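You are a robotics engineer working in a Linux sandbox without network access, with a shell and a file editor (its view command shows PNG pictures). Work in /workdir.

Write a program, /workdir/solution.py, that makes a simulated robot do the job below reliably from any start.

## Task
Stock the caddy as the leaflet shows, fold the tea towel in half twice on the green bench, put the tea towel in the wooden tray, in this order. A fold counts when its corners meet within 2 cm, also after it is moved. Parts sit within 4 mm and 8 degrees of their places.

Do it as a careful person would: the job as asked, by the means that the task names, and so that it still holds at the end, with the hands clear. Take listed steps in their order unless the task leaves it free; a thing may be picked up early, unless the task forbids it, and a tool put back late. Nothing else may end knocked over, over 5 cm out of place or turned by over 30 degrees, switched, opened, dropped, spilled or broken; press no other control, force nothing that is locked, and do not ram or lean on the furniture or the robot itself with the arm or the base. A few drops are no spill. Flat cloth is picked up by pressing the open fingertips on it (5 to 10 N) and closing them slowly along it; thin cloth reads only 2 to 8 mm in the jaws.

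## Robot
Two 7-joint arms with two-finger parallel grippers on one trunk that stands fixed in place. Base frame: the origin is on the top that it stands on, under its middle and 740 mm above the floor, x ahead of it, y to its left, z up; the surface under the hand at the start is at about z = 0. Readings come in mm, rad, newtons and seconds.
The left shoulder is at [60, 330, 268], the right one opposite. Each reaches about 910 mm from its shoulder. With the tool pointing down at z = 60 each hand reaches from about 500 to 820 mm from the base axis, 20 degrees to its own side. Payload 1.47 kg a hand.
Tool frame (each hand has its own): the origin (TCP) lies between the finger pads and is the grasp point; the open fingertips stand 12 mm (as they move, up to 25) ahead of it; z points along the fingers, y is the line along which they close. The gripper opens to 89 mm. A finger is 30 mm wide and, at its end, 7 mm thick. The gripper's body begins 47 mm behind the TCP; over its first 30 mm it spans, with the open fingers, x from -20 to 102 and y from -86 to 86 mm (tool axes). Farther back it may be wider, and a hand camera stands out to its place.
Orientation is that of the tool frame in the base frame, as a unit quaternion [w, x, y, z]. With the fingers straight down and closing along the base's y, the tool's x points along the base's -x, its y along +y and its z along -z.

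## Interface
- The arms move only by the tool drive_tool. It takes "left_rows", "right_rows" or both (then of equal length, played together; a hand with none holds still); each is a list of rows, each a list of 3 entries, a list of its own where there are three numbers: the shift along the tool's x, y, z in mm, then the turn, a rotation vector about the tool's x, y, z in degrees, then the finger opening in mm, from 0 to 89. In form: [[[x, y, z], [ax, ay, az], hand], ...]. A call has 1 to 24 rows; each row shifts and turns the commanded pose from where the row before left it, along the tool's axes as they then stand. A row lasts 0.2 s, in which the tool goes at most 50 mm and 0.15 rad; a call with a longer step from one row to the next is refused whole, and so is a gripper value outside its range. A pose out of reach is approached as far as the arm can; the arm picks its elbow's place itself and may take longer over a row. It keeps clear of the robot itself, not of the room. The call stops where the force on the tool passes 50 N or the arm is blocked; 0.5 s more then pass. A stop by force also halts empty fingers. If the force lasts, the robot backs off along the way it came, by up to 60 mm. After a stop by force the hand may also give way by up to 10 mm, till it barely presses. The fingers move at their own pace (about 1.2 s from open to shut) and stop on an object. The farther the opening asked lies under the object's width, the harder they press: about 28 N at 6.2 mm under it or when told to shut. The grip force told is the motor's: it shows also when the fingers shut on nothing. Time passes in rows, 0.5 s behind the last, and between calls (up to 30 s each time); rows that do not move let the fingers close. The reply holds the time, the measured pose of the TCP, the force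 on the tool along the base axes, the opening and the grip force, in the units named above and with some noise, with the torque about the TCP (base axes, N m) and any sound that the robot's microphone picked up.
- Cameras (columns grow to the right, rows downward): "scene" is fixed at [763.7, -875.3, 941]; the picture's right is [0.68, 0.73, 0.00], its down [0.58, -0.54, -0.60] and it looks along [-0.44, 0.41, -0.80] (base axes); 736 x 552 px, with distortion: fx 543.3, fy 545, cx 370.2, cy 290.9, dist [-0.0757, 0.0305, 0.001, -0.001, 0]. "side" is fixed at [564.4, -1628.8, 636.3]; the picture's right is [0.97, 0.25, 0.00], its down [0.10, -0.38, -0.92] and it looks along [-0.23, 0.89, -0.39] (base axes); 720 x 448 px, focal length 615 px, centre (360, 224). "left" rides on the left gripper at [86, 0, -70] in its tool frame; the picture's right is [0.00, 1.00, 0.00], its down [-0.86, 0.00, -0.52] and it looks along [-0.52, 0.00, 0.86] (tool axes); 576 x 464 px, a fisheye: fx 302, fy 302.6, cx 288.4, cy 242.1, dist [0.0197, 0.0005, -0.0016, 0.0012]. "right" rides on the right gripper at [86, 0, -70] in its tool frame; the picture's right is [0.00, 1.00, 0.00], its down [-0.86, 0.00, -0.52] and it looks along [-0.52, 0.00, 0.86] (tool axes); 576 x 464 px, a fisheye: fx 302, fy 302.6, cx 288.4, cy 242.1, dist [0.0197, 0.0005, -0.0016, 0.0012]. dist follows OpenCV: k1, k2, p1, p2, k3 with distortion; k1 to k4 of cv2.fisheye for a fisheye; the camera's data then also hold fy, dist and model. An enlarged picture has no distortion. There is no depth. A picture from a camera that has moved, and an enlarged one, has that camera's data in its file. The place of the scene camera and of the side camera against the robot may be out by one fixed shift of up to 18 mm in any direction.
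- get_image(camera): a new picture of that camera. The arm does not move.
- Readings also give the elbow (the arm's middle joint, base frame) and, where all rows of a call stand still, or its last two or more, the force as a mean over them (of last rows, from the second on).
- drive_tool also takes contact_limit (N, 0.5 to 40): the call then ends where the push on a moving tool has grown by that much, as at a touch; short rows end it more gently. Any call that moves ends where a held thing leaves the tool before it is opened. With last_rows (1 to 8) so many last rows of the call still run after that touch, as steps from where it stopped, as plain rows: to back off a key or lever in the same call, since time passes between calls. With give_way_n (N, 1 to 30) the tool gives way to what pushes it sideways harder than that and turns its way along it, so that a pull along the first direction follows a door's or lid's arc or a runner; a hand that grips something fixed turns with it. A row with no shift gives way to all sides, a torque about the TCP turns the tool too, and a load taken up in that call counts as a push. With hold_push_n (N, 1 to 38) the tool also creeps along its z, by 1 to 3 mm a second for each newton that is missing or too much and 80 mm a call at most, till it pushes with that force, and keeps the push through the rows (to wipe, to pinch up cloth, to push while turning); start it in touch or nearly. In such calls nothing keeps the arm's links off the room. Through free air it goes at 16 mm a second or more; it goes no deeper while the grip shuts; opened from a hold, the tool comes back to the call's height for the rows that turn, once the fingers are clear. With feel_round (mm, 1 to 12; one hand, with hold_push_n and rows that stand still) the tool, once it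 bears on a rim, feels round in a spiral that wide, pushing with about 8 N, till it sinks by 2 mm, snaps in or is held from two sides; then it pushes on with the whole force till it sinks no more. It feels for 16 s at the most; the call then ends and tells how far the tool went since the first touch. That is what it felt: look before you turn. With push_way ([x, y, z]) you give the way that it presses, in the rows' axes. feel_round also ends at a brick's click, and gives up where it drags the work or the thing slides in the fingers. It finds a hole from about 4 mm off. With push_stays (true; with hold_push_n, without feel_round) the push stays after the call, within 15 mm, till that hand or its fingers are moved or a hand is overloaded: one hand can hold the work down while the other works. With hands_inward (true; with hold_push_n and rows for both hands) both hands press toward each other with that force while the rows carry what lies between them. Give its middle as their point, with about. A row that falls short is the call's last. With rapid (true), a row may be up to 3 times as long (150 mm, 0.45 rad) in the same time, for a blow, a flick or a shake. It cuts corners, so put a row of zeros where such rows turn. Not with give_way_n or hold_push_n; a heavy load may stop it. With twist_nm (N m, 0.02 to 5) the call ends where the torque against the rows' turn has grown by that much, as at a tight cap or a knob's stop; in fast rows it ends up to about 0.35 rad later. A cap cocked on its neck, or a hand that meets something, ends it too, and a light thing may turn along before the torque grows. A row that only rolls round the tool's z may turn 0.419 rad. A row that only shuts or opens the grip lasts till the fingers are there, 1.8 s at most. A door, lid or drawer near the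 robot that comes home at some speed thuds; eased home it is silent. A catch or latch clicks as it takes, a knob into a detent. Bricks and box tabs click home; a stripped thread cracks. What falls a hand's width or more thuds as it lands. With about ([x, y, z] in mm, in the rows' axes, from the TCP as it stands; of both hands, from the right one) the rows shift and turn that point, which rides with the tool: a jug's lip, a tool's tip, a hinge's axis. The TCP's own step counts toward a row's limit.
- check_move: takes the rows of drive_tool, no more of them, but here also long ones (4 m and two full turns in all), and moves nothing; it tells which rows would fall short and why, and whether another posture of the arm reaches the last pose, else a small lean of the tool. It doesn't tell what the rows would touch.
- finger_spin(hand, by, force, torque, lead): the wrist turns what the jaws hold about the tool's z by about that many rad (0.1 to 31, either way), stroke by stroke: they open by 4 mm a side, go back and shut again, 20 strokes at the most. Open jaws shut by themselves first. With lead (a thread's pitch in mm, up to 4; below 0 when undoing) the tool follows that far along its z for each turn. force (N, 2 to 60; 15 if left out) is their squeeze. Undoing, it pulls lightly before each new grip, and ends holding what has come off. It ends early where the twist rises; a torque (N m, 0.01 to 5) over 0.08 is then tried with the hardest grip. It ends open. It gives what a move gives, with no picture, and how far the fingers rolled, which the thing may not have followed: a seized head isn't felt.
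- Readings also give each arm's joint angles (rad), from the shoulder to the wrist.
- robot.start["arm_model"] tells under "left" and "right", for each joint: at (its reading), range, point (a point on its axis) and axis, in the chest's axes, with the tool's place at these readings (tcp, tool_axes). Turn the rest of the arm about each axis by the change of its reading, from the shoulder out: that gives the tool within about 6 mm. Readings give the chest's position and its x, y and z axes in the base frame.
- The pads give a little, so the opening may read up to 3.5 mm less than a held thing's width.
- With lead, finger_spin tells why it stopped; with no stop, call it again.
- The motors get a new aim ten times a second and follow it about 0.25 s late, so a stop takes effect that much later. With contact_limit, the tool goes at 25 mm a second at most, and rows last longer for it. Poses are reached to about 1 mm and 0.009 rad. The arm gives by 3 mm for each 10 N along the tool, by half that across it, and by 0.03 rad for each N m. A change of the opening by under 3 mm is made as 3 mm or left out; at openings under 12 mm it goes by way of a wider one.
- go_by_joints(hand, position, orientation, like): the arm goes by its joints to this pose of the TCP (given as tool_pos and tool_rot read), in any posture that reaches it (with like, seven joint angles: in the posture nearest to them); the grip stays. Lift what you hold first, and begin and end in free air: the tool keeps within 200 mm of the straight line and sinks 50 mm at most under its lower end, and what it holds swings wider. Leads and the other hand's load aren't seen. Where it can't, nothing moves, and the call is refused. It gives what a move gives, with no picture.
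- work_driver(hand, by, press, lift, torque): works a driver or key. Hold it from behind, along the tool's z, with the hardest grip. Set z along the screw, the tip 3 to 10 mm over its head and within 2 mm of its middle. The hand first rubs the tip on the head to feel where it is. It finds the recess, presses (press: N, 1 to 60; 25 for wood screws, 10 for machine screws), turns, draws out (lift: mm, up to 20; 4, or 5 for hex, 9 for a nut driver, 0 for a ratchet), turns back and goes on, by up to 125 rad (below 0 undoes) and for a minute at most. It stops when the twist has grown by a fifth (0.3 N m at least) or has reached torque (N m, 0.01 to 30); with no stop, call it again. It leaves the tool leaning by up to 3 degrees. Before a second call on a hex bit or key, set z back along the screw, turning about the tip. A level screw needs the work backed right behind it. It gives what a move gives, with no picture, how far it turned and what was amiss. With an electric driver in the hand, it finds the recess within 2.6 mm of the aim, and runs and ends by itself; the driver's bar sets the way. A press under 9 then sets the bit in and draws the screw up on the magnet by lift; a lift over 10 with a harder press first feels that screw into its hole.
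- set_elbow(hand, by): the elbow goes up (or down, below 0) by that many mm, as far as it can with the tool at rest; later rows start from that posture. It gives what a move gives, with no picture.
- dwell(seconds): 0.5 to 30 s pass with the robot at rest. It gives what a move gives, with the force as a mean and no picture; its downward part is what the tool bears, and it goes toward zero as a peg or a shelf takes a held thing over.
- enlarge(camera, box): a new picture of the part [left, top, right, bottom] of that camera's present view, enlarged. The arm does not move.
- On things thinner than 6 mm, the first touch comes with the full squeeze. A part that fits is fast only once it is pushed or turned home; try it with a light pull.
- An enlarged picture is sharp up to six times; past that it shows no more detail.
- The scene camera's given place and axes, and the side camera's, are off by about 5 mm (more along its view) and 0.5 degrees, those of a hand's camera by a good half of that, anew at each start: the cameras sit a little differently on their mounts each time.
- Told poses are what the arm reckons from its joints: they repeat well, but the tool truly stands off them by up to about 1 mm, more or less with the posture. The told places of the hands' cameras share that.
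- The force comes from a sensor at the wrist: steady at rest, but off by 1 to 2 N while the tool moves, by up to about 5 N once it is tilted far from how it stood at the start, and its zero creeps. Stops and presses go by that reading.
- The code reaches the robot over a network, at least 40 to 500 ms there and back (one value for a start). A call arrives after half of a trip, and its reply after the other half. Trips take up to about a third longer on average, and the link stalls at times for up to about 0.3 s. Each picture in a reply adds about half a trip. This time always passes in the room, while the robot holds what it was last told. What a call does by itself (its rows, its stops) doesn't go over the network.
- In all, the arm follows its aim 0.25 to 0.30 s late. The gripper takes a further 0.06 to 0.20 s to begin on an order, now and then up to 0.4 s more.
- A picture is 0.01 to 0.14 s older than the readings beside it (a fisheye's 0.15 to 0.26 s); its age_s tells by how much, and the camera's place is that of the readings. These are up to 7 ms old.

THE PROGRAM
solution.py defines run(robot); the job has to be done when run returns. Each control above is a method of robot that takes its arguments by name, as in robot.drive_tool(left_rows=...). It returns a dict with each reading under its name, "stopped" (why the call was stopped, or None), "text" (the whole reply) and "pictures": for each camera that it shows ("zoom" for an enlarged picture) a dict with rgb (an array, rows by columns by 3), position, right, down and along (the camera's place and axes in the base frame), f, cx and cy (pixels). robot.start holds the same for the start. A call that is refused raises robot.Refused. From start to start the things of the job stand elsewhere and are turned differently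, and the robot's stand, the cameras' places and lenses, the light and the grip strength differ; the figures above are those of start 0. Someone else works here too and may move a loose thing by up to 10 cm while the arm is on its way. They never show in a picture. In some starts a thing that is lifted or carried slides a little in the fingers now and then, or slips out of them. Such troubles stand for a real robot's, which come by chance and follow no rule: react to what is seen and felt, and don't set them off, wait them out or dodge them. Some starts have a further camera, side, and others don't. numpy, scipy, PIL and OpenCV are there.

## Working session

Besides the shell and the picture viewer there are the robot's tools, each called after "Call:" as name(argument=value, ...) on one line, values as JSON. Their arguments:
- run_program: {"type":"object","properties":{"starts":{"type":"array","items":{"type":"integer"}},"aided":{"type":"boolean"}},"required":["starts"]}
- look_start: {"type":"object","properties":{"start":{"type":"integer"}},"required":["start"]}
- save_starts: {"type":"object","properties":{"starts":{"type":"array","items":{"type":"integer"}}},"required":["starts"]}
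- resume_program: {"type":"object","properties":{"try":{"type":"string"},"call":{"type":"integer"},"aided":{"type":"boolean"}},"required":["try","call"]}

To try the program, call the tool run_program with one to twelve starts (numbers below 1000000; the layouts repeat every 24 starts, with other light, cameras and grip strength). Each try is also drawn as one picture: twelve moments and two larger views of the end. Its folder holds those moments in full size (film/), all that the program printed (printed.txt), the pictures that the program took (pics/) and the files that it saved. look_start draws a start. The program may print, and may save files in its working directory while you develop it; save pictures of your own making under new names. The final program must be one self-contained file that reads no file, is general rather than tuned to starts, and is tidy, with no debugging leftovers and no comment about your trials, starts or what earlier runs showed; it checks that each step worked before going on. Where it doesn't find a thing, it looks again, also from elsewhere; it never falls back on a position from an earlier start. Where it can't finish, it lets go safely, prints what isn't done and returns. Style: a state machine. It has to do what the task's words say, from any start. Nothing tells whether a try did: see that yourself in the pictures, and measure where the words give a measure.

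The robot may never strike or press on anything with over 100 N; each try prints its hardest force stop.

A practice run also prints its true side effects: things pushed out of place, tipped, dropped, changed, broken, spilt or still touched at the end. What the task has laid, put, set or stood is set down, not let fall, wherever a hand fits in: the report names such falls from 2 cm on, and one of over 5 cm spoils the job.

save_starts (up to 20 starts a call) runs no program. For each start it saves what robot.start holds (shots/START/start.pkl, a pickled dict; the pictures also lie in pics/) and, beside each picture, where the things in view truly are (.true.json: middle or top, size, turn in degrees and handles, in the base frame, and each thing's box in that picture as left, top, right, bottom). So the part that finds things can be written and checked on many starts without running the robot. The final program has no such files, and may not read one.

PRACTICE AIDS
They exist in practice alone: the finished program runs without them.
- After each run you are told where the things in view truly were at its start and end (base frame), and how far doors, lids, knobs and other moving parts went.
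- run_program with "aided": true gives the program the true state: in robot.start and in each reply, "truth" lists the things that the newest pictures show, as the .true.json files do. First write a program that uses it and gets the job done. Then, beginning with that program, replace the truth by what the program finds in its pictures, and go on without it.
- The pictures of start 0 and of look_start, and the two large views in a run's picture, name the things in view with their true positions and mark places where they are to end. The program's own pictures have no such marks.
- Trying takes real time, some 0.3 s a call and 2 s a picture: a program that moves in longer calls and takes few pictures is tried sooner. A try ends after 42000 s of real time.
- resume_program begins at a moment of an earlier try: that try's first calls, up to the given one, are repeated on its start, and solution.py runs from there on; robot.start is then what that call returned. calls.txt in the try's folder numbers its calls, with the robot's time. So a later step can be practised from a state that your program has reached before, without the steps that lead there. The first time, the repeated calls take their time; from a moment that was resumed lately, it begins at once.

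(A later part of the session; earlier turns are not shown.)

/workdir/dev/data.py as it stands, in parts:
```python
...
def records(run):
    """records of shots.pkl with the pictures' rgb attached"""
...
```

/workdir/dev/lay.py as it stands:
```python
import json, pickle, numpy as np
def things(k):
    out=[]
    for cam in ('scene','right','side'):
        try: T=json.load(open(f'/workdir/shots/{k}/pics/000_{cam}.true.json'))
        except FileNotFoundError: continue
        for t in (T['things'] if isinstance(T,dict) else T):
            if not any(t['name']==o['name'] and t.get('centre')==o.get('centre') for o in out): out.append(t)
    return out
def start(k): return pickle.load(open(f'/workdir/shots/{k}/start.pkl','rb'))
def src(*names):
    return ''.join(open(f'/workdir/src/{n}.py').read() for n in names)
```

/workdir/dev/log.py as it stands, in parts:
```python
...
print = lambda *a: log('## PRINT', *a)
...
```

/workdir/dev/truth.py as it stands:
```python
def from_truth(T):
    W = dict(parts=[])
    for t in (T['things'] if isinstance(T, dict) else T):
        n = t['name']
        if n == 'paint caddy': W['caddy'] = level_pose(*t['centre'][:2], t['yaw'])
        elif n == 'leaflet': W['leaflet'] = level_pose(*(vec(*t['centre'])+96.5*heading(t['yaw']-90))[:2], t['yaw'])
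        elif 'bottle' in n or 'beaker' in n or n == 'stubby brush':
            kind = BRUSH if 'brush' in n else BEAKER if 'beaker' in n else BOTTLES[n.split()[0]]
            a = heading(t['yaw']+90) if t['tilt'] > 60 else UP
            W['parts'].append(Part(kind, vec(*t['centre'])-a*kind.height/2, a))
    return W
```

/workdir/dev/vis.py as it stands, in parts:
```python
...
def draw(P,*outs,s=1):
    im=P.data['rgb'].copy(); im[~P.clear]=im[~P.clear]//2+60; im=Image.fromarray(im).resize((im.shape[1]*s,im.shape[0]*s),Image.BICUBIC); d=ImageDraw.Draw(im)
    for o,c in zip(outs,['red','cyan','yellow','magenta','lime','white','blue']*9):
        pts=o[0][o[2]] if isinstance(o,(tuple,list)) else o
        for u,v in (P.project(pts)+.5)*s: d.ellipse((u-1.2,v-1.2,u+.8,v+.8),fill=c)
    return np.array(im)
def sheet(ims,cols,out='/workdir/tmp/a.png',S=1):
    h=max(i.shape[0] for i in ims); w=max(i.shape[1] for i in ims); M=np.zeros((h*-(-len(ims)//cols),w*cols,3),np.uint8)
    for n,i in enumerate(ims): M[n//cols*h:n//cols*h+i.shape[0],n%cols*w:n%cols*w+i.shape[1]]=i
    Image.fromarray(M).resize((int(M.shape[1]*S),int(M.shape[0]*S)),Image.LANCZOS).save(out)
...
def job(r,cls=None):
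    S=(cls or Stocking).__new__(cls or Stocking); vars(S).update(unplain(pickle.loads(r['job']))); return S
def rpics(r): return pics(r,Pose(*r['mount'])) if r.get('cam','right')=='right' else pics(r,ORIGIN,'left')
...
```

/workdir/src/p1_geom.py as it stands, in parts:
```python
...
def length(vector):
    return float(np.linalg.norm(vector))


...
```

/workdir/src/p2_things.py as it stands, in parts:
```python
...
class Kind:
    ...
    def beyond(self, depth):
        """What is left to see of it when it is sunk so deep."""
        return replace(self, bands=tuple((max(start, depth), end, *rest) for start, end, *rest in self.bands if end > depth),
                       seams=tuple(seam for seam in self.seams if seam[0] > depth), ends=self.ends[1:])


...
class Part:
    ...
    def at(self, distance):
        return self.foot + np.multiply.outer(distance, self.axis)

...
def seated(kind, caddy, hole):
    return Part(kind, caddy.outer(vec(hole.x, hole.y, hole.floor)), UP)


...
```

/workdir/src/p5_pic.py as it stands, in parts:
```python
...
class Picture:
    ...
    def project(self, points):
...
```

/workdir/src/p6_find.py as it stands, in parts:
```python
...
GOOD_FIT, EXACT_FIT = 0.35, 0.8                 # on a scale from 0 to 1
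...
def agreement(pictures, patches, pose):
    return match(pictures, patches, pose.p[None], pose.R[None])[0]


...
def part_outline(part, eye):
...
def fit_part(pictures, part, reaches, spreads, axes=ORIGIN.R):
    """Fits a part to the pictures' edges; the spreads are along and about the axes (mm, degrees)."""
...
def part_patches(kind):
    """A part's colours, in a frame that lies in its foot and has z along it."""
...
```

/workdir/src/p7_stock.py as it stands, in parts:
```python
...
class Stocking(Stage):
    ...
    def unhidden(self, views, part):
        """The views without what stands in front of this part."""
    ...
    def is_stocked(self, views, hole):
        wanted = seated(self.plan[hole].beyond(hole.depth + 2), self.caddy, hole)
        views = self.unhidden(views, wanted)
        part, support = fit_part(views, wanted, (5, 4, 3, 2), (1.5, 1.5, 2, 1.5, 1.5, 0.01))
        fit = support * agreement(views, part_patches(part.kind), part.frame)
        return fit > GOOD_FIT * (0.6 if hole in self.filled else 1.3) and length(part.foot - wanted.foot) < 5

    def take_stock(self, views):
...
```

Call:
run_program(starts=[39,40,41,42,43,44,45,46,47,54,59,61], aided=true)

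```text
start 39: the program ran to its end; ended at 315 s after 161 calls; force stops 0; side effects: none; picture: runs/027_start39/film.png
truly, at the start (base frame, mm): paint caddy middle [171.0, -685.0, 23.0], turned 103.0 degrees; rinsing beaker middle [465.0, -712.0, 35.0], turned 69.0 degrees; purple paint bottle middle [351.0, -866.0, 50.0], turned 149.0 degrees; orange paint bottle middle [395.0, -726.0, 50.0], turned -175.0 degrees; black paint bottle middle [326.0, -681.0, 50.0], turned 170.0 degrees; stubby brush middle [392.0, -627.0, 22.0], turned 97.0 degrees; stubby brush middle [387.0, -585.0, 22.0], turned 97.0 degrees; stubby brush middle [382.0, -544.0, 22.0], turned 97.0 degrees; tea towel middle [300.0, -306.0, 1.0], its own corners [[449.0, -121.0, 1.0], [166.0, -119.0, 1.0], [157.0, -482.0, 1.0], [440.0, -485.0, 1.0]], 100% lying open; green bench top [170.0, -280.0, 0.0], turned 90.0 degrees; towel tray top [320.0, 10.0, 5.0], turned 90.0 degrees; leaflet middle [-29.0, -668.0, 133.0], turned 89.0 degrees; wooden tray middle [320.0, 10.0, 15.0], turned 90.0 degrees
truly, at the end (base frame, mm): paint caddy middle [171.0, -685.0, 23.0], turned 103.0 degrees; rinsing beaker middle [208.0, -763.0, 55.0], turned 74.0 degrees; purple paint bottle middle [192.0, -700.0, 70.0], turned 149.0 degrees; orange paint bottle middle [181.0, -646.0, 70.0], turned -159.0 degrees; black paint bottle middle [167.0, -592.0, 70.0], turned -130.0 degrees; stubby brush middle [142.0, -712.0, 83.0], turned 87.0 degrees; stubby brush middle [130.0, -657.0, 83.0], turned 111.0 degrees; stubby brush middle [117.0, -604.0, 83.0], turned 96.0 degrees; tea towel middle [300.0, -306.0, 1.0], its own corners [[449.0, -121.0, 1.0], [166.0, -119.0, 1.0], [157.0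, -482.0, 1.0], [440.0, -485.0, 1.0]], 100% lying open; green bench top [170.0, -280.0, 0.0], turned 90.0 degrees; towel tray top [320.0, 10.0, 5.0], turned 90.0 degrees; brush rest middle [396.0, -582.0, 12.0], turned 97.0 degrees; wooden tray middle [320.0, 10.0, 15.0], turned 90.0 degrees

start 40: the program ran to its end; ended at 252 s after 152 calls; force stops 0; side effects: none; picture: runs/027_start40/film.png
truly, at the start (base frame, mm): paint caddy middle [212.0, -659.0, 23.0], turned 92.0 degrees; rinsing beaker middle [323.0, -823.0, 35.0], turned 84.0 degrees; purple paint bottle middle [414.0, -818.0, 50.0], turned -161.0 degrees; orange paint bottle middle [439.0, -722.0, 50.0], turned 141.0 degrees; black paint bottle middle [322.0, -684.0, 50.0], turned 158.0 degrees; stubby brush middle [394.0, -626.0, 22.0], turned 101.0 degrees; stubby brush middle [386.0, -585.0, 22.0], turned 101.0 degrees; stubby brush middle [377.0, -544.0, 22.0], turned 101.0 degrees; tea towel middle [300.0, -306.0, 1.0], its own corners [[449.0, -121.0, 1.0], [166.0, -119.0, 1.0], [157.0, -482.0, 1.0], [440.0, -485.0, 1.0]], 100% lying open; green bench top [170.0, -280.0, 0.0], turned 90.0 degrees; towel tray top [320.0, 10.0, 5.0], turned 90.0 degrees; leaflet middle [7.0, -716.0, 133.0], turned 81.0 degrees; wooden tray middle [320.0, 10.0, 15.0], turned 90.0 degrees
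truly, at the end (base frame, mm): paint caddy middle [212.0, -659.0, 23.0], turned 92.0 degrees; rinsing beaker middle [233.0, -744.0, 55.0], turned 83.0 degrees; purple paint bottle middle [230.0, -679.0, 70.0], turned -161.0 degrees; orange paint bottle middle [228.0, -623.0, 70.0], turned 141.0 degrees; black paint bottle middle [226.0, -566.0, 70.0], turned 157.0 degrees; stubby brush middle [178.0, -681.0, 83.0], turned -32.0 degrees; stubby brush middle [174.0, -568.0, 83.0], turned 127.0 degrees; stubby brush middle [177.0, -625.0, 83.0], turned 99.0 degrees; tea towel middle [300.0, -306.0, 1.0], its own corners [[449.0, -121.0, 1.0], [166.0, -119.0, 1.0], [157.0, -482.0, 1.0], [440.0, -485.0, 1.0]], 100% lying open; green bench top [170.0, -280.0, 0.0], turned 90.0 degrees; towel tray top [320.0, 10.0, 5.0], turned 90.0 degrees; brush rest middle [396.0, -588.0, 12.0], turned 101.0 degrees; wooden tray middle [320.0, 10.0, 15.0], turned 90.0 degrees; leaflet middle [7.0, -716.0, 133.0], turned 81.0 degrees

start 41: the program ran to its end; ended at 263 s after 159 calls; force stops 0; side effects: none; picture: runs/027_start41/film.png
truly, at the start (base frame, mm): paint caddy middle [144.0, -645.0, 23.0], turned 97.0 degrees; rinsing beaker middle [394.0, -699.0, 35.0], turned 74.0 degrees; purple paint bottle middle [450.0, -817.0, 50.0], turned 152.0 degrees; orange paint bottle middle [473.0, -698.0, 50.0], turned -153.0 degrees; black paint bottle middle [256.0, -717.0, 50.0], turned -176.0 degrees; stubby brush middle [341.0, -629.0, 22.0], turned 91.0 degrees; stubby brush middle [341.0, -587.0, 22.0], turned 91.0 degrees; stubby brush middle [340.0, -545.0, 22.0], turned 91.0 degrees; tea towel middle [300.0, -306.0, 1.0], its own corners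 [[449.0, -121.0, 1.0], [166.0, -119.0, 1.0], [157.0, -482.0, 1.0], [441.0, -484.0, 1.0]], 100% lying open; green bench top [170.0, -280.0, 0.0], turned 90.0 degrees; towel tray top [320.0, 10.0, 5.0], turned 90.0 degrees; leaflet middle [-50.0, -636.0, 133.0], turned 89.0 degrees; wooden tray middle [320.0, 10.0, 15.0], turned 90.0 degrees; brush rest middle [351.0, -587.0, 12.0], turned 91.0 degrees
truly, at the end (base frame, mm): paint caddy middle [144.0, -645.0, 23.0], turned 97.0 degrees; rinsing beaker middle [173.0, -727.0, 55.0], turned 76.0 degrees; purple paint bottle middle [164.0, -662.0, 70.0], turned 153.0 degrees; orange paint bottle middle [158.0, -607.0, 70.0], turned -138.0 degrees; black paint bottle middle [150.0, -551.0, 70.0], turned 154.0 degrees; stubby brush middle [113.0, -669.0, 83.0], turned 26.0 degrees; stubby brush middle [106.0, -613.0, 83.0], turned 83.0 degrees; stubby brush middle [99.0, -558.0, 83.0], turned 94.0 degrees; tea towel middle [300.0, -306.0, 1.0], its own corners [[449.0, -121.0, 1.0], [166.0, -119.0, 1.0], [157.0, -482.0, 1.0], [441.0, -484.0, 1.0]], 100% lying open; green bench top [170.0, -280.0, 0.0], turned 90.0 degrees; towel tray top [320.0, 10.0, 5.0], turned 90.0 degrees; brush rest middle [351.0, -589.0, 12.0], turned 90.0 degrees; wooden tray middle [320.0, 10.0, 15.0], turned 90.0 degrees

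start 42: the program ran to its end; ended at 320 s after 156 calls; force stops 0; side effects: none; picture: runs/027_start42/film.png
truly, at the start (base frame, mm): paint caddy middle [149.0, -662.0, 23.0], turned 84.0 degrees; rinsing beaker middle [266.0, -755.0, 35.0], turned 94.0 degrees; purple paint bottle middle [439.0, -791.0, 50.0], turned 161.0 degrees; orange paint bottle middle [408.0, -718.0, 50.0], turned -157.0 degrees; black paint bottle middle [262.0, -633.0, 50.0], turned 177.0 degrees; stubby brush middle [373.0, -627.0, 22.0], turned 77.0 degrees; stubby brush middle [382.0, -586.0, 22.0], turned 77.0 degrees; stubby brush middle [392.0, -545.0, 22.0], turned 77.0 degrees; tea towel middle [300.0, -306.0, 1.0], its own corners [[449.0, -121.0, 1.0], [166.0, -119.0, 1.0], [157.0, -482.0, 1.0], [440.0, -485.0, 1.0]], 100% lying open; green bench top [170.0, -280.0, 0.0], turned 90.0 degrees; towel tray top [320.0, 10.0, 5.0], turned 90.0 degrees; leaflet middle [-36.0, -620.0, 133.0], turned 89.0 degrees; wooden tray middle [320.0, 10.0, 15.0], turned 90.0 degrees; brush rest middle [392.0, -588.0, 12.0], turned 77.0 degrees
truly, at the end (base frame, mm): paint caddy middle [149.0, -662.0, 23.0], turned 84.0 degrees; rinsing beaker middle [158.0, -747.0, 55.0], turned 95.0 degrees; purple paint bottle middle [165.0, -683.0, 70.0], turned 161.0 degrees; orange paint bottle middle [172.0, -628.0, 70.0], turned -157.0 degrees; black paint bottle middle [177.0, -573.0, 70.0], turned 177.0 degrees; stubby brush middle [113.0, -678.0, 83.0], turned 55.0 degrees; stubby brush middle [120.0, -623.0, 83.0], turned 31.0 degrees; stubby brush middle [126.0, -567.0, 83.0], turned 106.0 degrees; tea towel middle [300.0, -306.0, 1.0], its own corners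 [[449.0, -121.0, 1.0], [166.0, -119.0, 1.0], [157.0, -482.0, 1.0], [440.0, -485.0, 1.0]], 100% lying open; green bench top [170.0, -280.0, 0.0], turned 90.0 degrees; towel tray top [320.0, 10.0, 5.0], turned 90.0 degrees; brush rest middle [391.0, -591.0, 12.0], turned 77.0 degrees; wooden tray middle [320.0, 10.0, 15.0], turned 90.0 degrees

start 43: the program ran to its end; ended at 320 s after 164 calls; force stops 0; side effects: none; picture: runs/027_start43/film.png
truly, at the start (base frame, mm): paint caddy middle [193.0, -616.0, 23.0], turned 87.0 degrees; rinsing beaker middle [319.0, -763.0, 35.0], turned 96.0 degrees; purple paint bottle middle [433.0, -795.0, 50.0], turned -178.0 degrees; orange paint bottle middle [402.0, -708.0, 50.0], turned 168.0 degrees; black paint bottle middle [244.0, -771.0, 50.0], turned -176.0 degrees; stubby brush middle [356.0, -625.0, 22.0], turned 67.0 degrees; stubby brush middle [373.0, -587.0, 22.0], turned 67.0 degrees; stubby brush middle [389.0, -548.0, 22.0], turned 67.0 degrees; tea towel middle [300.0, -306.0, 1.0], its own corners [[449.0, -121.0, 1.0], [166.0, -119.0, 1.0], [157.0, -482.0, 1.0], [440.0, -485.0, 1.0]], 100% lying open; green bench top [170.0, -280.0, 0.0], turned 90.0 degrees; towel tray top [320.0, 10.0, 5.0], turned 90.0 degrees; leaflet middle [-32.0, -612.0, 133.0], turned 82.0 degrees; wooden tray middle [320.0, 10.0, 15.0], turned 90.0 degrees; brush rest middle [382.0, -591.0, 12.0], turned 67.0 degrees
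truly, at the end (base frame, mm): paint caddy middle [193.0, -616.0, 23.0], turned 87.0 degrees; rinsing beaker middle [207.0, -701.0, 55.0], turned 77.0 degrees; purple paint bottle middle [210.0, -637.0, 70.0], turned -178.0 degrees; orange paint bottle middle [213.0, -582.0, 70.0], turned 168.0 degrees; black paint bottle middle [215.0, -525.0, 70.0], turned -131.0 degrees; stubby brush middle [161.0, -578.0, 83.0], turned 67.0 degrees; stubby brush middle [158.0, -634.0, 83.0], turned 78.0 degrees; stubby brush middle [163.0, -523.0, 83.0], turned 65.0 degrees; tea towel middle [300.0, -306.0, 1.0], its own corners [[449.0, -121.0, 1.0], [166.0, -119.0, 1.0], [157.0, -482.0, 1.0], [440.0, -485.0, 1.0]], 100% lying open; green bench top [170.0, -280.0, 0.0], turned 90.0 degrees; towel tray top [320.0, 10.0, 5.0], turned 90.0 degrees; brush rest middle [382.0, -591.0, 12.0], turned 67.0 degrees; wooden tray middle [320.0, 10.0, 15.0], turned 90.0 degrees

start 44: the program ran to its end; ended at 269 s after 151 calls; force stops 0; side effects: none; picture: runs/027_start44/film.png
truly, at the start (base frame, mm): paint caddy middle [181.0, -690.0, 23.0], turned 106.0 degrees; rinsing beaker middle [368.0, -773.0, 35.0], turned 101.0 degrees; purple paint bottle middle [396.0, -847.0, 50.0], turned 149.0 degrees; orange paint bottle middle [405.0, -677.0, 50.0], turned -170.0 degrees; black paint bottle middle [314.0, -700.0, 50.0], turned 156.0 degrees; stubby brush middle [428.0, -615.0, 22.0], turned 85.0 degrees; stubby brush middle [432.0, -573.0, 22.0], turned 85.0 degrees; stubby brush middle [436.0, -531.0, 22.0], turned 85.0 degrees; tea towel middle [300.0, -306.0, 1.0], its own corners [[449.0, -121.0, 1.0], [166.0, -119.0, 1.0], [157.0, -482.0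, 1.0], [440.0, -485.0, 1.0]], 100% lying open; green bench top [170.0, -280.0, 0.0], turned 90.0 degrees; towel tray top [320.0, 10.0, 5.0], turned 90.0 degrees; leaflet middle [-48.0, -686.0, 133.0], turned 87.0 degrees; wooden tray middle [320.0, 10.0, 15.0], turned 90.0 degrees
truly, at the end (base frame, mm): paint caddy middle [181.0, -690.0, 23.0], turned 106.0 degrees; rinsing beaker middle [221.0, -767.0, 55.0], turned 146.0 degrees; purple paint bottle middle [202.0, -704.0, 70.0], turned 149.0 degrees; orange paint bottle middle [187.0, -650.0, 70.0], turned -155.0 degrees; black paint bottle middle [172.0, -596.0, 70.0], turned -144.0 degrees; stubby brush middle [154.0, -719.0, 83.0], turned -16.0 degrees; stubby brush middle [138.0, -665.0, 83.0], turned 112.0 degrees; stubby brush middle [123.0, -611.0, 83.0], turned 96.0 degrees; tea towel middle [300.0, -306.0, 1.0], its own corners [[449.0, -121.0, 1.0], [166.0, -119.0, 1.0], [157.0, -482.0, 1.0], [440.0, -485.0, 1.0]], 100% lying open; green bench top [170.0, -280.0, 0.0], turned 90.0 degrees; towel tray top [320.0, 10.0, 5.0], turned 90.0 degrees; brush rest middle [442.0, -576.0, 12.0], turned 84.0 degrees; wooden tray middle [320.0, 10.0, 15.0], turned 90.0 degrees

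start 45: the program ran to its end; ended at 307 s after 162 calls; force stops 0; side effects: none; picture: runs/027_start45/film.png
truly, at the start (base frame, mm): paint caddy middle [189.0, -669.0, 23.0], turned 98.0 degrees; rinsing beaker middle [335.0, -784.0, 35.0], turned 104.0 degrees; purple paint bottle middle [409.0, -785.0, 50.0], turned 165.0 degrees; orange paint bottle middle [403.0, -689.0, 50.0], turned 160.0 degrees; black paint bottle middle [336.0, -680.0, 50.0], turned 167.0 degrees; stubby brush middle [404.0, -617.0, 22.0], turned 96.0 degrees; stubby brush middle [399.0, -576.0, 22.0], turned 96.0 degrees; stubby brush middle [394.0, -534.0, 22.0], turned 96.0 degrees; tea towel middle [300.0, -306.0, 1.0], its own corners [[449.0, -121.0, 1.0], [166.0, -119.0, 1.0], [157.0, -482.0, 1.0], [440.0, -485.0, 1.0]], 100% lying open; green bench top [170.0, -280.0, 0.0], turned 90.0 degrees; towel tray top [320.0, 10.0, 5.0], turned 90.0 degrees; leaflet middle [-21.0, -648.0, 133.0], turned 95.0 degrees; wooden tray middle [320.0, 10.0, 15.0], turned 90.0 degrees
truly, at the end (base frame, mm): paint caddy middle [189.0, -669.0, 23.0], turned 98.0 degrees; rinsing beaker middle [219.0, -750.0, 55.0], turned 134.0 degrees; purple paint bottle middle [209.0, -687.0, 70.0], turned 165.0 degrees; orange paint bottle middle [201.0, -630.0, 70.0], turned 175.0 degrees; black paint bottle middle [193.0, -575.0, 70.0], turned -178.0 degrees; stubby brush middle [158.0, -694.0, 83.0], turned -1.0 degrees; stubby brush middle [151.0, -639.0, 83.0], turned 112.0 degrees; stubby brush middle [142.0, -583.0, 83.0], turned 82.0 degrees; tea towel middle [300.0, -306.0, 1.0], its own corners [[449.0, -121.0, 1.0], [166.0, -119.0, 1.0], [157.0, -482.0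, 1.0], [440.0, -485.0, 1.0]], 100% lying open; green bench top [170.0, -280.0, 0.0], turned 90.0 degrees; towel tray top [320.0, 10.0, 5.0], turned 90.0 degrees; wooden tray middle [320.0, 10.0, 15.0], turned 90.0 degrees; brush rest middle [409.0, -574.0, 12.0], turned 96.0 degrees

start 46: the program ran to its end; ended at 255 s after 150 calls; force stops 0; side effects: none; picture: runs/027_start46/film.png
truly, at the start (base frame, mm): paint caddy middle [181.0, -658.0, 23.0], turned 87.0 degrees; rinsing beaker middle [283.0, -829.0, 35.0], turned 86.0 degrees; purple paint bottle middle [406.0, -793.0, 50.0], turned -173.0 degrees; orange paint bottle middle [455.0, -715.0, 50.0], turned -161.0 degrees; black paint bottle middle [464.0, -656.0, 50.0], turned -177.0 degrees; stubby brush middle [354.0, -604.0, 22.0], turned 103.0 degrees; stubby brush middle [345.0, -563.0, 22.0], turned 103.0 degrees; stubby brush middle [335.0, -522.0, 22.0], turned 103.0 degrees; tea towel middle [300.0, -306.0, 1.0], its own corners [[449.0, -121.0, 1.0], [166.0, -119.0, 1.0], [157.0, -482.0, 1.0], [441.0, -484.0, 1.0]], 100% lying open; green bench top [170.0, -280.0, 0.0], turned 90.0 degrees; towel tray top [320.0, 10.0, 5.0], turned 90.0 degrees; leaflet middle [-25.0, -659.0, 133.0], turned 86.0 degrees; wooden tray middle [320.0, 10.0, 15.0], turned 90.0 degrees
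truly, at the end (base frame, mm): paint caddy middle [181.0, -658.0, 23.0], turned 87.0 degrees; rinsing beaker middle [195.0, -743.0, 55.0], turned 86.0 degrees; purple paint bottle middle [198.0, -679.0, 70.0], turned -173.0 degrees; orange paint bottle middle [201.0, -623.0, 70.0], turned 154.0 degrees; black paint bottle middle [204.0, -566.0, 70.0], turned -132.0 degrees; stubby brush middle [151.0, -564.0, 83.0], turned 64.0 degrees; stubby brush middle [148.0, -620.0, 83.0], turned 64.0 degrees; stubby brush middle [146.0, -676.0, 83.0], turned 95.0 degrees; tea towel middle [300.0, -306.0, 1.0], its own corners [[449.0, -121.0, 1.0], [166.0, -119.0, 1.0], [157.0, -482.0, 1.0], [441.0, -484.0, 1.0]], 100% lying open; green bench top [170.0, -280.0, 0.0], turned 90.0 degrees; towel tray top [320.0, 10.0, 5.0], turned 90.0 degrees; brush rest middle [354.0, -559.0, 12.0], turned 103.0 degrees; wooden tray middle [320.0, 10.0, 15.0], turned 90.0 degrees

start 47: the program ran to its end; ended at 265 s after 156 calls; force stops 0; side effects: none; picture: runs/027_start47/film.png
truly, at the start (base frame, mm): paint caddy middle [219.0, -680.0, 23.0], turned 99.0 degrees; rinsing beaker middle [342.0, -783.0, 35.0], turned 87.0 degrees; purple paint bottle middle [406.0, -835.0, 50.0], turned 172.0 degrees; orange paint bottle middle [477.0, -661.0, 50.0], turned 164.0 degrees; black paint bottle middle [417.0, -696.0, 50.0], turned 158.0 degrees; stubby brush middle [453.0, -591.0, 22.0], turned 88.0 degrees; stubby brush middle [454.0, -549.0, 22.0], turned 88.0 degrees; stubby brush middle [456.0, -507.0, 22.0], turned 88.0 degrees; tea towel middle [300.0, -306.0, 1.0], its own corners [[449.0, -121.0, 1.0], [166.0, -119.0, 1.0], [157.0, -482.0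, 1.0], [440.0, -485.0, 1.0]], 100% lying open; green bench top [170.0, -280.0, 0.0], turned 90.0 degrees; towel tray top [320.0, 10.0, 5.0], turned 90.0 degrees; leaflet middle [-13.0, -710.0, 133.0], turned 83.0 degrees; wooden tray middle [320.0, 10.0, 15.0], turned 90.0 degrees
truly, at the end (base frame, mm): paint caddy middle [219.0, -680.0, 23.0], turned 99.0 degrees; rinsing beaker middle [250.0, -762.0, 55.0], turned 86.0 degrees; purple paint bottle middle [240.0, -696.0, 70.0], turned 172.0 degrees; orange paint bottle middle [231.0, -642.0, 70.0], turned 0.0 degrees; black paint bottle middle [224.0, -587.0, 70.0], turned -7.0 degrees; stubby brush middle [180.0, -650.0, 83.0], turned 59.0 degrees; stubby brush middle [172.0, -595.0, 83.0], turned 80.0 degrees; stubby brush middle [189.0, -705.0, 83.0], turned 104.0 degrees; tea towel middle [300.0, -306.0, 1.0], its own corners [[449.0, -121.0, 1.0], [166.0, -119.0, 1.0], [157.0, -482.0, 1.0], [440.0, -485.0, 1.0]], 100% lying open; green bench top [170.0, -280.0, 0.0], turned 90.0 degrees; towel tray top [320.0, 10.0, 5.0], turned 90.0 degrees; wooden tray middle [320.0, 10.0, 15.0], turned 90.0 degrees; brush rest middle [464.0, -548.0, 12.0], turned 88.0 degrees

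start 54: the program ran to its end; ended at 329 s after 170 calls; force stops 0; side effects: none; picture: runs/027_start54/film.png
truly, at the start (base frame, mm): paint caddy middle [143.0, -642.0, 23.0], turned 84.0 degrees; rinsing beaker middle [298.0, -745.0, 35.0], turned 74.0 degrees; purple paint bottle middle [330.0, -871.0, 50.0], turned -179.0 degrees; orange paint bottle middle [451.0, -732.0, 50.0], turned -169.0 degrees; black paint bottle middle [381.0, -713.0, 50.0], turned -158.0 degrees; stubby brush middle [391.0, -611.0, 22.0], turned 57.0 degrees; stubby brush middle [414.0, -576.0, 22.0], turned 57.0 degrees; stubby brush middle [437.0, -541.0, 22.0], turned 57.0 degrees; tea towel middle [300.0, -306.0, 1.0], its own corners [[449.0, -121.0, 1.0], [166.0, -119.0, 1.0], [157.0, -482.0, 1.0], [440.0, -485.0, 1.0]], 100% lying open; green bench top [170.0, -280.0, 0.0], turned 90.0 degrees; towel tray top [320.0, 10.0, 5.0], turned 90.0 degrees; leaflet middle [-59.0, -673.0, 133.0], turned 89.0 degrees; wooden tray middle [320.0, 10.0, 15.0], turned 90.0 degrees
truly, at the end (base frame, mm): paint caddy middle [143.0, -642.0, 23.0], turned 84.0 degrees; rinsing beaker middle [152.0, -728.0, 55.0], turned 74.0 degrees; purple paint bottle middle [160.0, -663.0, 70.0], turned -179.0 degrees; orange paint bottle middle [165.0, -608.0, 70.0], turned 175.0 degrees; black paint bottle middle [171.0, -552.0, 70.0], turned -173.0 degrees; stubby brush middle [108.0, -658.0, 83.0], turned 97.0 degrees; stubby brush middle [120.0, -547.0, 83.0], turned 65.0 degrees; stubby brush middle [114.0, -603.0, 83.0], turned 95.0 degrees; tea towel middle [300.0, -306.0, 1.0], its own corners [[449.0, -121.0, 1.0], [166.0, -119.0, 1.0], [157.0, -482.0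, 1.0], [440.0, -485.0, 1.0]], 100% lying open; green bench top [170.0, -280.0, 0.0], turned 90.0 degrees; towel tray top [320.0, 10.0, 5.0], turned 90.0 degrees; brush rest middle [423.0, -580.0, 12.0], turned 57.0 degrees; wooden tray middle [320.0, 10.0, 15.0], turned 90.0 degrees

start 59: the program ran to its end; ended at 287 s after 164 calls; force stops 0; side effects: none; picture: runs/027_start59/film.png
truly, at the start (base frame, mm): paint caddy middle [218.0, -646.0, 23.0], turned 94.0 degrees; rinsing beaker middle [218.0, -836.0, 35.0], turned 80.0 degrees; purple paint bottle middle [401.0, -755.0, 50.0], turned -169.0 degrees; orange paint bottle middle [473.0, -704.0, 50.0], turned -171.0 degrees; black paint bottle middle [340.0, -705.0, 50.0], turned -173.0 degrees; stubby brush middle [406.0, -637.0, 22.0], turned 102.0 degrees; stubby brush middle [398.0, -596.0, 22.0], turned 102.0 degrees; stubby brush middle [389.0, -555.0, 22.0], turned 102.0 degrees; tea towel middle [300.0, -306.0, 1.0], its own corners [[449.0, -121.0, 1.0], [166.0, -119.0, 1.0], [157.0, -482.0, 1.0], [441.0, -484.0, 1.0]], 100% lying open; green bench top [170.0, -280.0, 0.0], turned 90.0 degrees; towel tray top [320.0, 10.0, 5.0], turned 90.0 degrees; leaflet middle [2.0, -726.0, 133.0], turned 80.0 degrees; wooden tray middle [320.0, 10.0, 15.0], turned 90.0 degrees
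truly, at the end (base frame, mm): paint caddy middle [218.0, -646.0, 23.0], turned 94.0 degrees; rinsing beaker middle [242.0, -729.0, 55.0], turned 78.0 degrees; purple paint bottle middle [237.0, -664.0, 70.0], turned -169.0 degrees; orange paint bottle middle [234.0, -608.0, 70.0], turned -171.0 degrees; black paint bottle middle [231.0, -553.0, 70.0], turned -173.0 degrees; stubby brush middle [186.0, -668.0, 83.0], turned 76.0 degrees; stubby brush middle [178.0, -556.0, 83.0], turned 90.0 degrees; stubby brush middle [182.0, -613.0, 83.0], turned 70.0 degrees; tea towel middle [300.0, -306.0, 1.0], its own corners [[449.0, -121.0, 1.0], [166.0, -119.0, 1.0], [157.0, -482.0, 1.0], [441.0, -484.0, 1.0]], 100% lying open; green bench top [170.0, -280.0, 0.0], turned 90.0 degrees; towel tray top [320.0, 10.0, 5.0], turned 90.0 degrees; brush rest middle [408.0, -596.0, 12.0], turned 102.0 degrees; wooden tray middle [320.0, 10.0, 15.0], turned 90.0 degrees; leaflet middle [2.0, -726.0, 133.0], turned 80.0 degrees

start 61: the program ran to its end; ended at 275 s after 167 calls; force stops 0; side effects: none; picture: runs/027_start61/film.png
truly, at the start (base frame, mm): paint caddy middle [225.0, -684.0, 23.0], turned 94.0 degrees; rinsing beaker middle [335.0, -772.0, 35.0], turned 97.0 degrees; purple paint bottle middle [461.0, -800.0, 50.0], turned 158.0 degrees; orange paint bottle middle [388.0, -683.0, 50.0], turned 170.0 degrees; black paint bottle middle [334.0, -698.0, 50.0], turned -171.0 degrees; stubby brush middle [422.0, -604.0, 22.0], turned 95.0 degrees; stubby brush middle [418.0, -562.0, 22.0], turned 95.0 degrees; stubby brush middle [414.0, -520.0, 22.0], turned 95.0 degrees; tea towel middle [300.0, -306.0, 1.0], its own corners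 [[449.0, -121.0, 1.0], [166.0, -119.0, 1.0], [157.0, -482.0, 1.0], [440.0, -485.0, 1.0]], 100% lying open; green bench top [170.0, -280.0, 0.0], turned 90.0 degrees; towel tray top [320.0, 10.0, 5.0], turned 90.0 degrees; leaflet middle [27.0, -632.0, 133.0], turned 85.0 degrees; wooden tray middle [320.0, 10.0, 15.0], turned 90.0 degrees
truly, at the end (base frame, mm): paint caddy middle [225.0, -684.0, 23.0], turned 94.0 degrees; rinsing beaker middle [250.0, -768.0, 55.0], turned 51.0 degrees; purple paint bottle middle [244.0, -703.0, 70.0], turned 158.0 degrees; orange paint bottle middle [241.0, -648.0, 70.0], turned 171.0 degrees; black paint bottle middle [237.0, -592.0, 70.0], turned -126.0 degrees; stubby brush middle [193.0, -707.0, 83.0], turned 17.0 degrees; stubby brush middle [185.0, -595.0, 83.0], turned 96.0 degrees; stubby brush middle [189.0, -651.0, 83.0], turned 106.0 degrees; tea towel middle [300.0, -306.0, 1.0], its own corners [[449.0, -121.0, 1.0], [166.0, -119.0, 1.0], [157.0, -482.0, 1.0], [440.0, -485.0, 1.0]], 100% lying open; green bench top [170.0, -280.0, 0.0], turned 90.0 degrees; towel tray top [320.0, 10.0, 5.0], turned 90.0 degrees; brush rest middle [428.0, -564.0, 12.0], turned 95.0 degrees; wooden tray middle [320.0, 10.0, 15.0], turned 90.0 degrees; leaflet middle [27.0, -632.0, 133.0], turned 85.0 degrees
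```

```bash
cd /workdir; for d in runs/027_*; do echo "${d: -2}: inserts $(grep -c '>> insert' $d/log.txt) line_ups $(grep -c '>> line_up' $d/log.txt) aside $(grep -c '>> set_aside' $d/log.txt) minload $(grep fit_load $d/log.txt | awk '{print $NF}' | sort -n | head -1) mincaddy $(grep fit_caddy $d/log.txt | tail -n +2 | awk '{print $NF}' | sort -n | head -1) $(grep -h '## PRINT' $d/log.txt | cut -c10-100 | tr '\n' ';')"; done; grep -h "stopped\|HEARD" runs/027_*/log.txt | cut -c1-20,100-220 | wc -l; grep -h "stopped\|HEARD" runs/027_*/log.txt | sed 's/.*q\[.*\] //' | sed 's/[0-9.]\+/N/g' | sort | uniq -c
```

```text
39: inserts 9 line_ups 9 aside 0 minload 0.88 mincaddy 0.47 
40: inserts 7 line_ups 7 aside 0 minload 0.89 mincaddy 0.57 
41: inserts 8 line_ups 8 aside 0 minload 0.84 mincaddy 0.54 
42: inserts 8 line_ups 8 aside 0 minload 0.89 mincaddy 0.54 
43: inserts 7 line_ups 7 aside 0 minload 0.91 mincaddy 0.57 pick: the beaker is not in the fingers;
44: inserts 7 line_ups 7 aside 0 minload 0.89 mincaddy 0.57 
45: inserts 7 line_ups 7 aside 0 minload 0.93 mincaddy 0.61 
46: inserts 7 line_ups 7 aside 0 minload 0.89 mincaddy 0.55 
47: inserts 7 line_ups 7 aside 0 minload 0.94 mincaddy 0.51 
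54: inserts 8 line_ups 8 aside 0 minload 0.89 mincaddy 0.57 survey: not found: black bottle;
59: inserts 9 line_ups 10 aside 0 minload 0.88 mincaddy 0.62 
61: inserts 10 line_ups 10 aside 0 minload 0.90 mincaddy 0.53 
11
     10 stopped in row N (right hand): the force on the tool changed by as much as was asked; the 
      1 stopped in row N (right hand): the force on the tool changed by as much as was asked; the  
```

```bash
cd /workdir; grep -v '   pic' runs/027_start43/log.txt | grep -B9 -A14 'not in the fingers' | cut -c1-150; echo; grep -v '   pic' runs/027_start54/log.txt | grep -B34 -A8 'not found' | grep -v fit_caddy | cut -c1-130
```

```text
      fit_caddy [ 192.21 -615.29   -0.04] d [0.24 0.2  0.1 ] fit 0.80
>> choose 158.3 
>> approach 158.3 beaker
   drive 162.3 r n10 [318.4, -764.5, 131.7] F[-0.1, 0.0, -0.1] g62.0(0.1) q[0.1, 0.7, -1.4, 2.0, 0.8, 1.1, -1.6]  
      fit_close_up [ 317.59 -763.58   35.02] d [-0.84 -0.13 -0.54] fit 0.92
>> pick 162.3 
   drive 164.7 r n1 [317.8, -763.8, 117.8] F[0.2, -0.1, -0.2] g62.0(0.1) q[0.1, 0.7, -1.3, 2.0, 0.8, 1.1, -1.6]  
   drive 167.9 r n12 [317.8, -764.1, 61.6] F[-0.3, -0.2, -0.2] g62.0(0.1) q[0.0, 0.8, -1.2, 2.0, 0.9, 1.0, -1.7]  
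   drive 169.6 r n2 [318.8, -764.1, 61.8] F[-0.4, 0.0, -0.1] g42.8(0.1) q[0.0, 0.8, -1.2, 2.0, 0.9, 1.0, -1.7]  
## PRINT pick: the beaker is not in the fingers
>> recover 169.6 
   drive 171.0 r n2 [318.9, -764.1, 61.8] F[-0.1, -0.2, 0.0] g58.0(0.0) q[0.0, 0.8, -1.2, 2.0, 0.9, 1.0, -1.7]  
   drive 173.3 r n7 [317.9, -764.7, 200.9] F[-0.1, -0.4, 0.2] g58.0(0.1) q[0.2, 0.7, -1.5, 1.9, 0.7, 1.3, -1.5]  
>> survey 173.3 
   drive 175.2 r n5 [369.6, -689.1, 338.9] F[-0.2, -0.5, -0.3] g88.7(0.1) q[0.5, 0.6, -1.7, 1.7, 0.5, 1.6, -1.3]  
      fit_caddy [ 192.09 -615.16    0.15] d [-0.13  0.13  0.2 ] fit 0.80
   drive 178.0 r n5 [389.9, -540.0, 330.4] F[-0.1, -0.2, 0.2] g88.7(0.0) q[1.1, 0.9, -2.2, 2.0, 0.7, 1.7, -1.2]  
      fit_caddy [ 192.19 -615.28    0.39] d [ 0.11 -0.12  0.24] fit 0.81
      find_part beaker [ 339.51 -692.04   35.5 ] 0deg fit 0.79
>> choose 178.0 
   drive 181.4 r n5 [369.8, -690.6, 339.6] F[0.4, -0.3, 0.0] g88.7(0.1) q[0.5, 0.6, -1.7, 1.6, 0.5, 1.6, -1.3]  
>> approach 181.4 beaker
   drive 184.3 r n10 [338.8, -692.7, 132.6] F[-0.2, -0.5, 0.3] g62.0(0.0) q[0.4, 0.7, -1.5, 2.2, 0.8, 1.1, -1.5]  
      fit_close_up [ 338.98 -692.42   34.72] d [-0.53 -0.38 -0.78] fit 0.87

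      fit_load [ -0.45   1.11 110.63] [-0.   -0.02 -1.  ] d [-0.43  0.44  1.8 ] 0.3deg fit 0.97
>> carry 269.4 
   drive 274.5 r n12 [172.3, -551.2, 171.1] F[0.0, 0.5, -0.9] g25.2(16.8) q[1.1, 1.1, -2.3, 2.8, 0.7, 1.4, -1.5]  
>> line_up 274.5 
      fit_load [ -0.64   1.37 110.2 ] [-0.   -0.02 -1.  ] d [-0.19  0.26 -0.44] 0.2deg fit 0.89
   drive 277.6 r n3 [172.9, -552.6, 161.0] F[0.0, 0.4, -1.0] g25.2(16.3) q[1.1, 1.1, -2.3, 2.8, 0.7, 1.3, -1.5]  
>> insert 277.6 black bottle
   drive 281.5 r n15 [171.2, -553.0, 146.2] F[-0.2, 0.4, -0.7] g25.2(16.3) q[1.1, 1.0, -2.3, 2.8, 0.8, 1.3, -1.5]  
   drive 283.5 r n6 [171.9, -552.1, 131.2] F[0.0, 0.6, -0.4] g25.2(16.7) q[1.1, 1.0, -2.2, 2.8, 0.8, 1.2, -1.5]  
>> release 283.5 
   drive 284.9 r n2 [171.9, -552.2, 131.1] F[0.1, 0.9, 0.0] g32.5(0.1) q[1.1, 1.0, -2.2, 2.8, 0.8, 1.2, -1.5]  
   drive 287.4 r n8 [170.8, -552.8, 261.0] F[0.3, 0.4, -0.2] g32.5(0.1) q[1.1, 1.1, -2.5, 2.6, 0.5, 1.6, -1.5]  
>> survey 287.4 
   drive 290.2 r n10 [370.2, -689.8, 341.0] F[-0.4, 0.7, 0.0] g88.7(0.0) q[0.5, 0.5, -1.7, 1.7, 0.5, 1.6, -1.2]  
   drive 292.9 r n5 [389.3, -538.9, 330.6] F[0.0, 0.2, -0.1] g88.7(0.0) q[1.1, 0.8, -2.2, 2.0, 0.6, 1.6, -1.2]  
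      find_part black bottle [ 118.27 -524.63   61.34] 87deg fit 0.21
   drive 297.6 r n10 [301.5, -820.7, 328.8] F[-0.4, 0.8, 0.0] g88.7(0.1) q[-0.2, 0.5, -1.3, 1.4, 0.5, 1.6, -1.4]  
      find_part black bottle [ 154.94 -535.81   50.34] 0deg fit 0.16
   drive 301.5 r n5 [220.1, -678.9, 329.6] F[-0.1, 0.5, 0.0] g88.7(0.0) q[0.8, 0.6, -2.3, 2.1, 0.5, 1.5, -1.6]  
      find_part black bottle [ 158.19 -535.49   51.9 ] 1deg fit 0.20
   drive 307.0 r n10 [460.3, -720.5, 330.6] F[-0.2, 0.3, 0.2] g88.7(0.1) q[0.1, 0.6, -1.3, 1.3, 0.6, 1.6, -1.1]  
      find_part black bottle [ 127.17 -526.95   57.07] 91deg fit 0.18
   drive 313.0 r n10 [380.2, -340.9, 329.3] F[-0.9, 0.7, -0.5] g88.7(0.0) q[1.6, 1.1, -2.3, 2.2, 0.7, 1.8, -0.8]  
      find_part black bottle [ 155.5  -535.23   51.65] 0deg fit 0.15
   drive 320.3 r n15 [290.4, -760.7, 331.3] F[-0.3, 0.5, 0.1] g88.7(0.0) q[0.2, 0.6, -1.7, 1.7, 0.6, 1.6, 0.0]  
      find_part black bottle [ 159.36 -535.09   52.47] 1deg fit 0.16
## PRINT survey: not found: black bottle
>> recover 320.3 
>> survey 320.3 
   drive 328.0 r n15 [369.9, -689.4, 339.6] F[0.0, 0.8, 0.0] g88.7(0.0) q[0.5, 0.4, -1.6, 1.7, 0.3, 1.5, -1.1]  
>> begin 328.0 
## END
```

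```bash
cd /workdir; cat > tmp/v48.py <<'E'
exec(open('/workdir/dev/vis.py').read())
ims=[]; F={}; N={}
for run in sorted(glob.glob('/workdir/runs/027_*')+glob.glob('/workdir/runs/026_*')):
    R=records(run); last=None
    for i,r in enumerate(R):
        first=r['tag']=='survey' and last!='survey'; last=r['tag']
        if not first: continue
        S=job(r); V=rpics(r)
        for hole in S.plan:
            wanted = seated(S.plan[hole].beyond(hole.depth + 2), S.caddy, hole); views = S.unhidden(V, wanted)
            part, sup = fit_part(views, wanted, (5, 4, 3, 2), (1.5, 1.5, 2, 1.5, 1.5, 0.01)); ag=agreement(views, part_patches(part.kind), part.frame); d=length(part.foot-wanted.foot)
            (F if hole in S.filled else N).setdefault(part.kind.name,[]).append((sup*ag,sup,ag,d))
            if hole in S.filled and (sup*ag<.3 or d>4):
                print(run[-2:],i,part.kind.name,'%.2f %.2f d %.1f'%(sup,ag,d),[round(agreement(views,[p],part.frame),2) for p in part_patches(part.kind)])
                if len(ims)<4: u,v=V[0].project(part.middle).astype(int); ims.append(draw(views[0],part_outline(part,V[0].camera.p),s=3)[3*v-150:3*v+150,3*u-150:3*u+150])
for k in F: print(k,'filled min',np.min(F[k],0)[:3],'maxd %.1f'%np.max(F[k],0)[3],'| empty max',np.max(N[k],0)[:3])
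sheet(ims,4)
E
python3 tmp/v48.py | tail -22
```

```text
43 19 brush 0.53 0.43 d 1.5 [np.float64(0.74), np.float64(0.25)]
43 24 brush 0.51 0.42 d 0.4 [np.float64(0.72), np.float64(0.25)]
43 28 brush 0.61 0.41 d 0.3 [np.float64(0.69), np.float64(0.25)]
43 32 brush 0.70 0.36 d 0.5 [np.float64(0.52), np.float64(0.25)]
43 36 brush 0.65 0.37 d 0.5 [np.float64(0.55), np.float64(0.25)]
44 17 brush 0.92 0.77 d 4.1 [np.float64(0.72), np.float64(0.83)]
45 21 beaker 0.73 0.89 d 4.0 [np.float64(0.89)]
45 33 orange bottle 0.84 0.79 d 4.1 [np.float64(0.67), np.float64(0.93)]
45 33 black bottle 0.89 0.80 d 5.4 [np.float64(0.86), np.float64(0.75)]
47 17 brush 0.87 0.78 d 4.1 [np.float64(0.73), np.float64(0.84)]
47 25 brush 0.91 0.77 d 4.1 [np.float64(0.71), np.float64(0.84)]
47 25 brush 0.91 0.79 d 4.3 [np.float64(0.72), np.float64(0.87)]
54 17 brush 0.86 0.76 d 4.5 [np.float64(0.68), np.float64(0.85)]
54 30 orange bottle 0.92 0.81 d 4.5 [np.float64(0.7), np.float64(0.94)]
54 34 orange bottle 0.92 0.82 d 4.1 [np.float64(0.73), np.float64(0.93)]
54 34 black bottle 0.89 0.81 d 4.8 [np.float64(0.88), np.float64(0.75)]
61 36 beaker 0.77 0.86 d 4.1 [np.float64(0.86)]
brush filled min [0.22 0.51 0.35] maxd 6.9 | empty max [0.09 0.56 0.24]
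beaker filled min [0.6  0.71 0.85] maxd 4.1 | empty max [0.   0.46 0.01]
purple bottle filled min [0.69 0.8  0.84] maxd 3.4 | empty max [0.02 0.39 0.08]
orange bottle filled min [0.57 0.7  0.75] maxd 4.5 | empty max [0.06 0.41 0.18]
black bottle filled min [0.58 0.84 0.65] maxd 5.4 | empty max [0.05 0.44 0.16]
```

View /workdir/tmp/a.png

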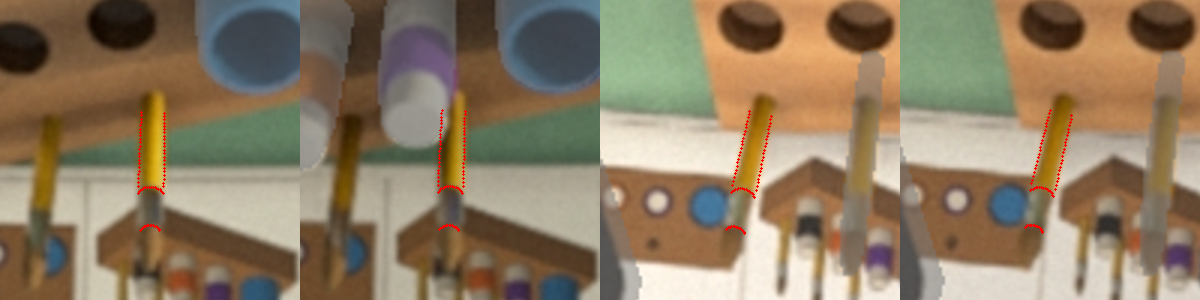

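```bash
cd /workdir; sed -i 's/d=length(part.foot-wanted.foot)/d=length(part.at(.7*part.kind.height)-wanted.at(.7*part.kind.height))/; s/if hole in S.filled and (sup\*ag<.3 or d>4)/if hole in S.filled and d>4.5/' tmp/v48.py; python3 tmp/v48.py | tail -12
python3 - <<'E'
p='/workdir/src/p7_stock.py'; s=open(p).read()
old='''        return fit > GOOD_FIT * (0.6 if hole in self.filled else 1.3) and length(part.foot - wanted.foot) < 5
'''
new='''        shoulder = 0.7 * part.kind.height
        return (fit > GOOD_FIT * (0.45 if hole in self.filled else 1.3)
                and length(part.at(shoulder) - wanted.at(shoulder)) < 7)
'''
assert old in s
open(p,'w').write(s.replace(old,new))
E
```

```text
brush filled min [0.22 0.51 0.35] maxd 2.5 | empty max [0.09 0.56 0.24]
beaker filled min [0.6  0.71 0.85] maxd 4.2 | empty max [0.   0.46 0.01]
purple bottle filled min [0.69 0.8  0.84] maxd 3.0 | empty max [0.02 0.39 0.08]
orange bottle filled min [0.57 0.7  0.75] maxd 2.6 | empty max [0.06 0.41 0.18]
black bottle filled min [0.58 0.84 0.65] maxd 2.0 | empty max [0.05 0.44 0.16]Traceback (most recent call last):
  File "/workdir/tmp/v48.py", line 17, in <module>
    sheet(ims,4)
    ~~~~~^^^^^^^
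  File "<string>", line 19, in sheet
ValueError: max() iterable argument is empty
```

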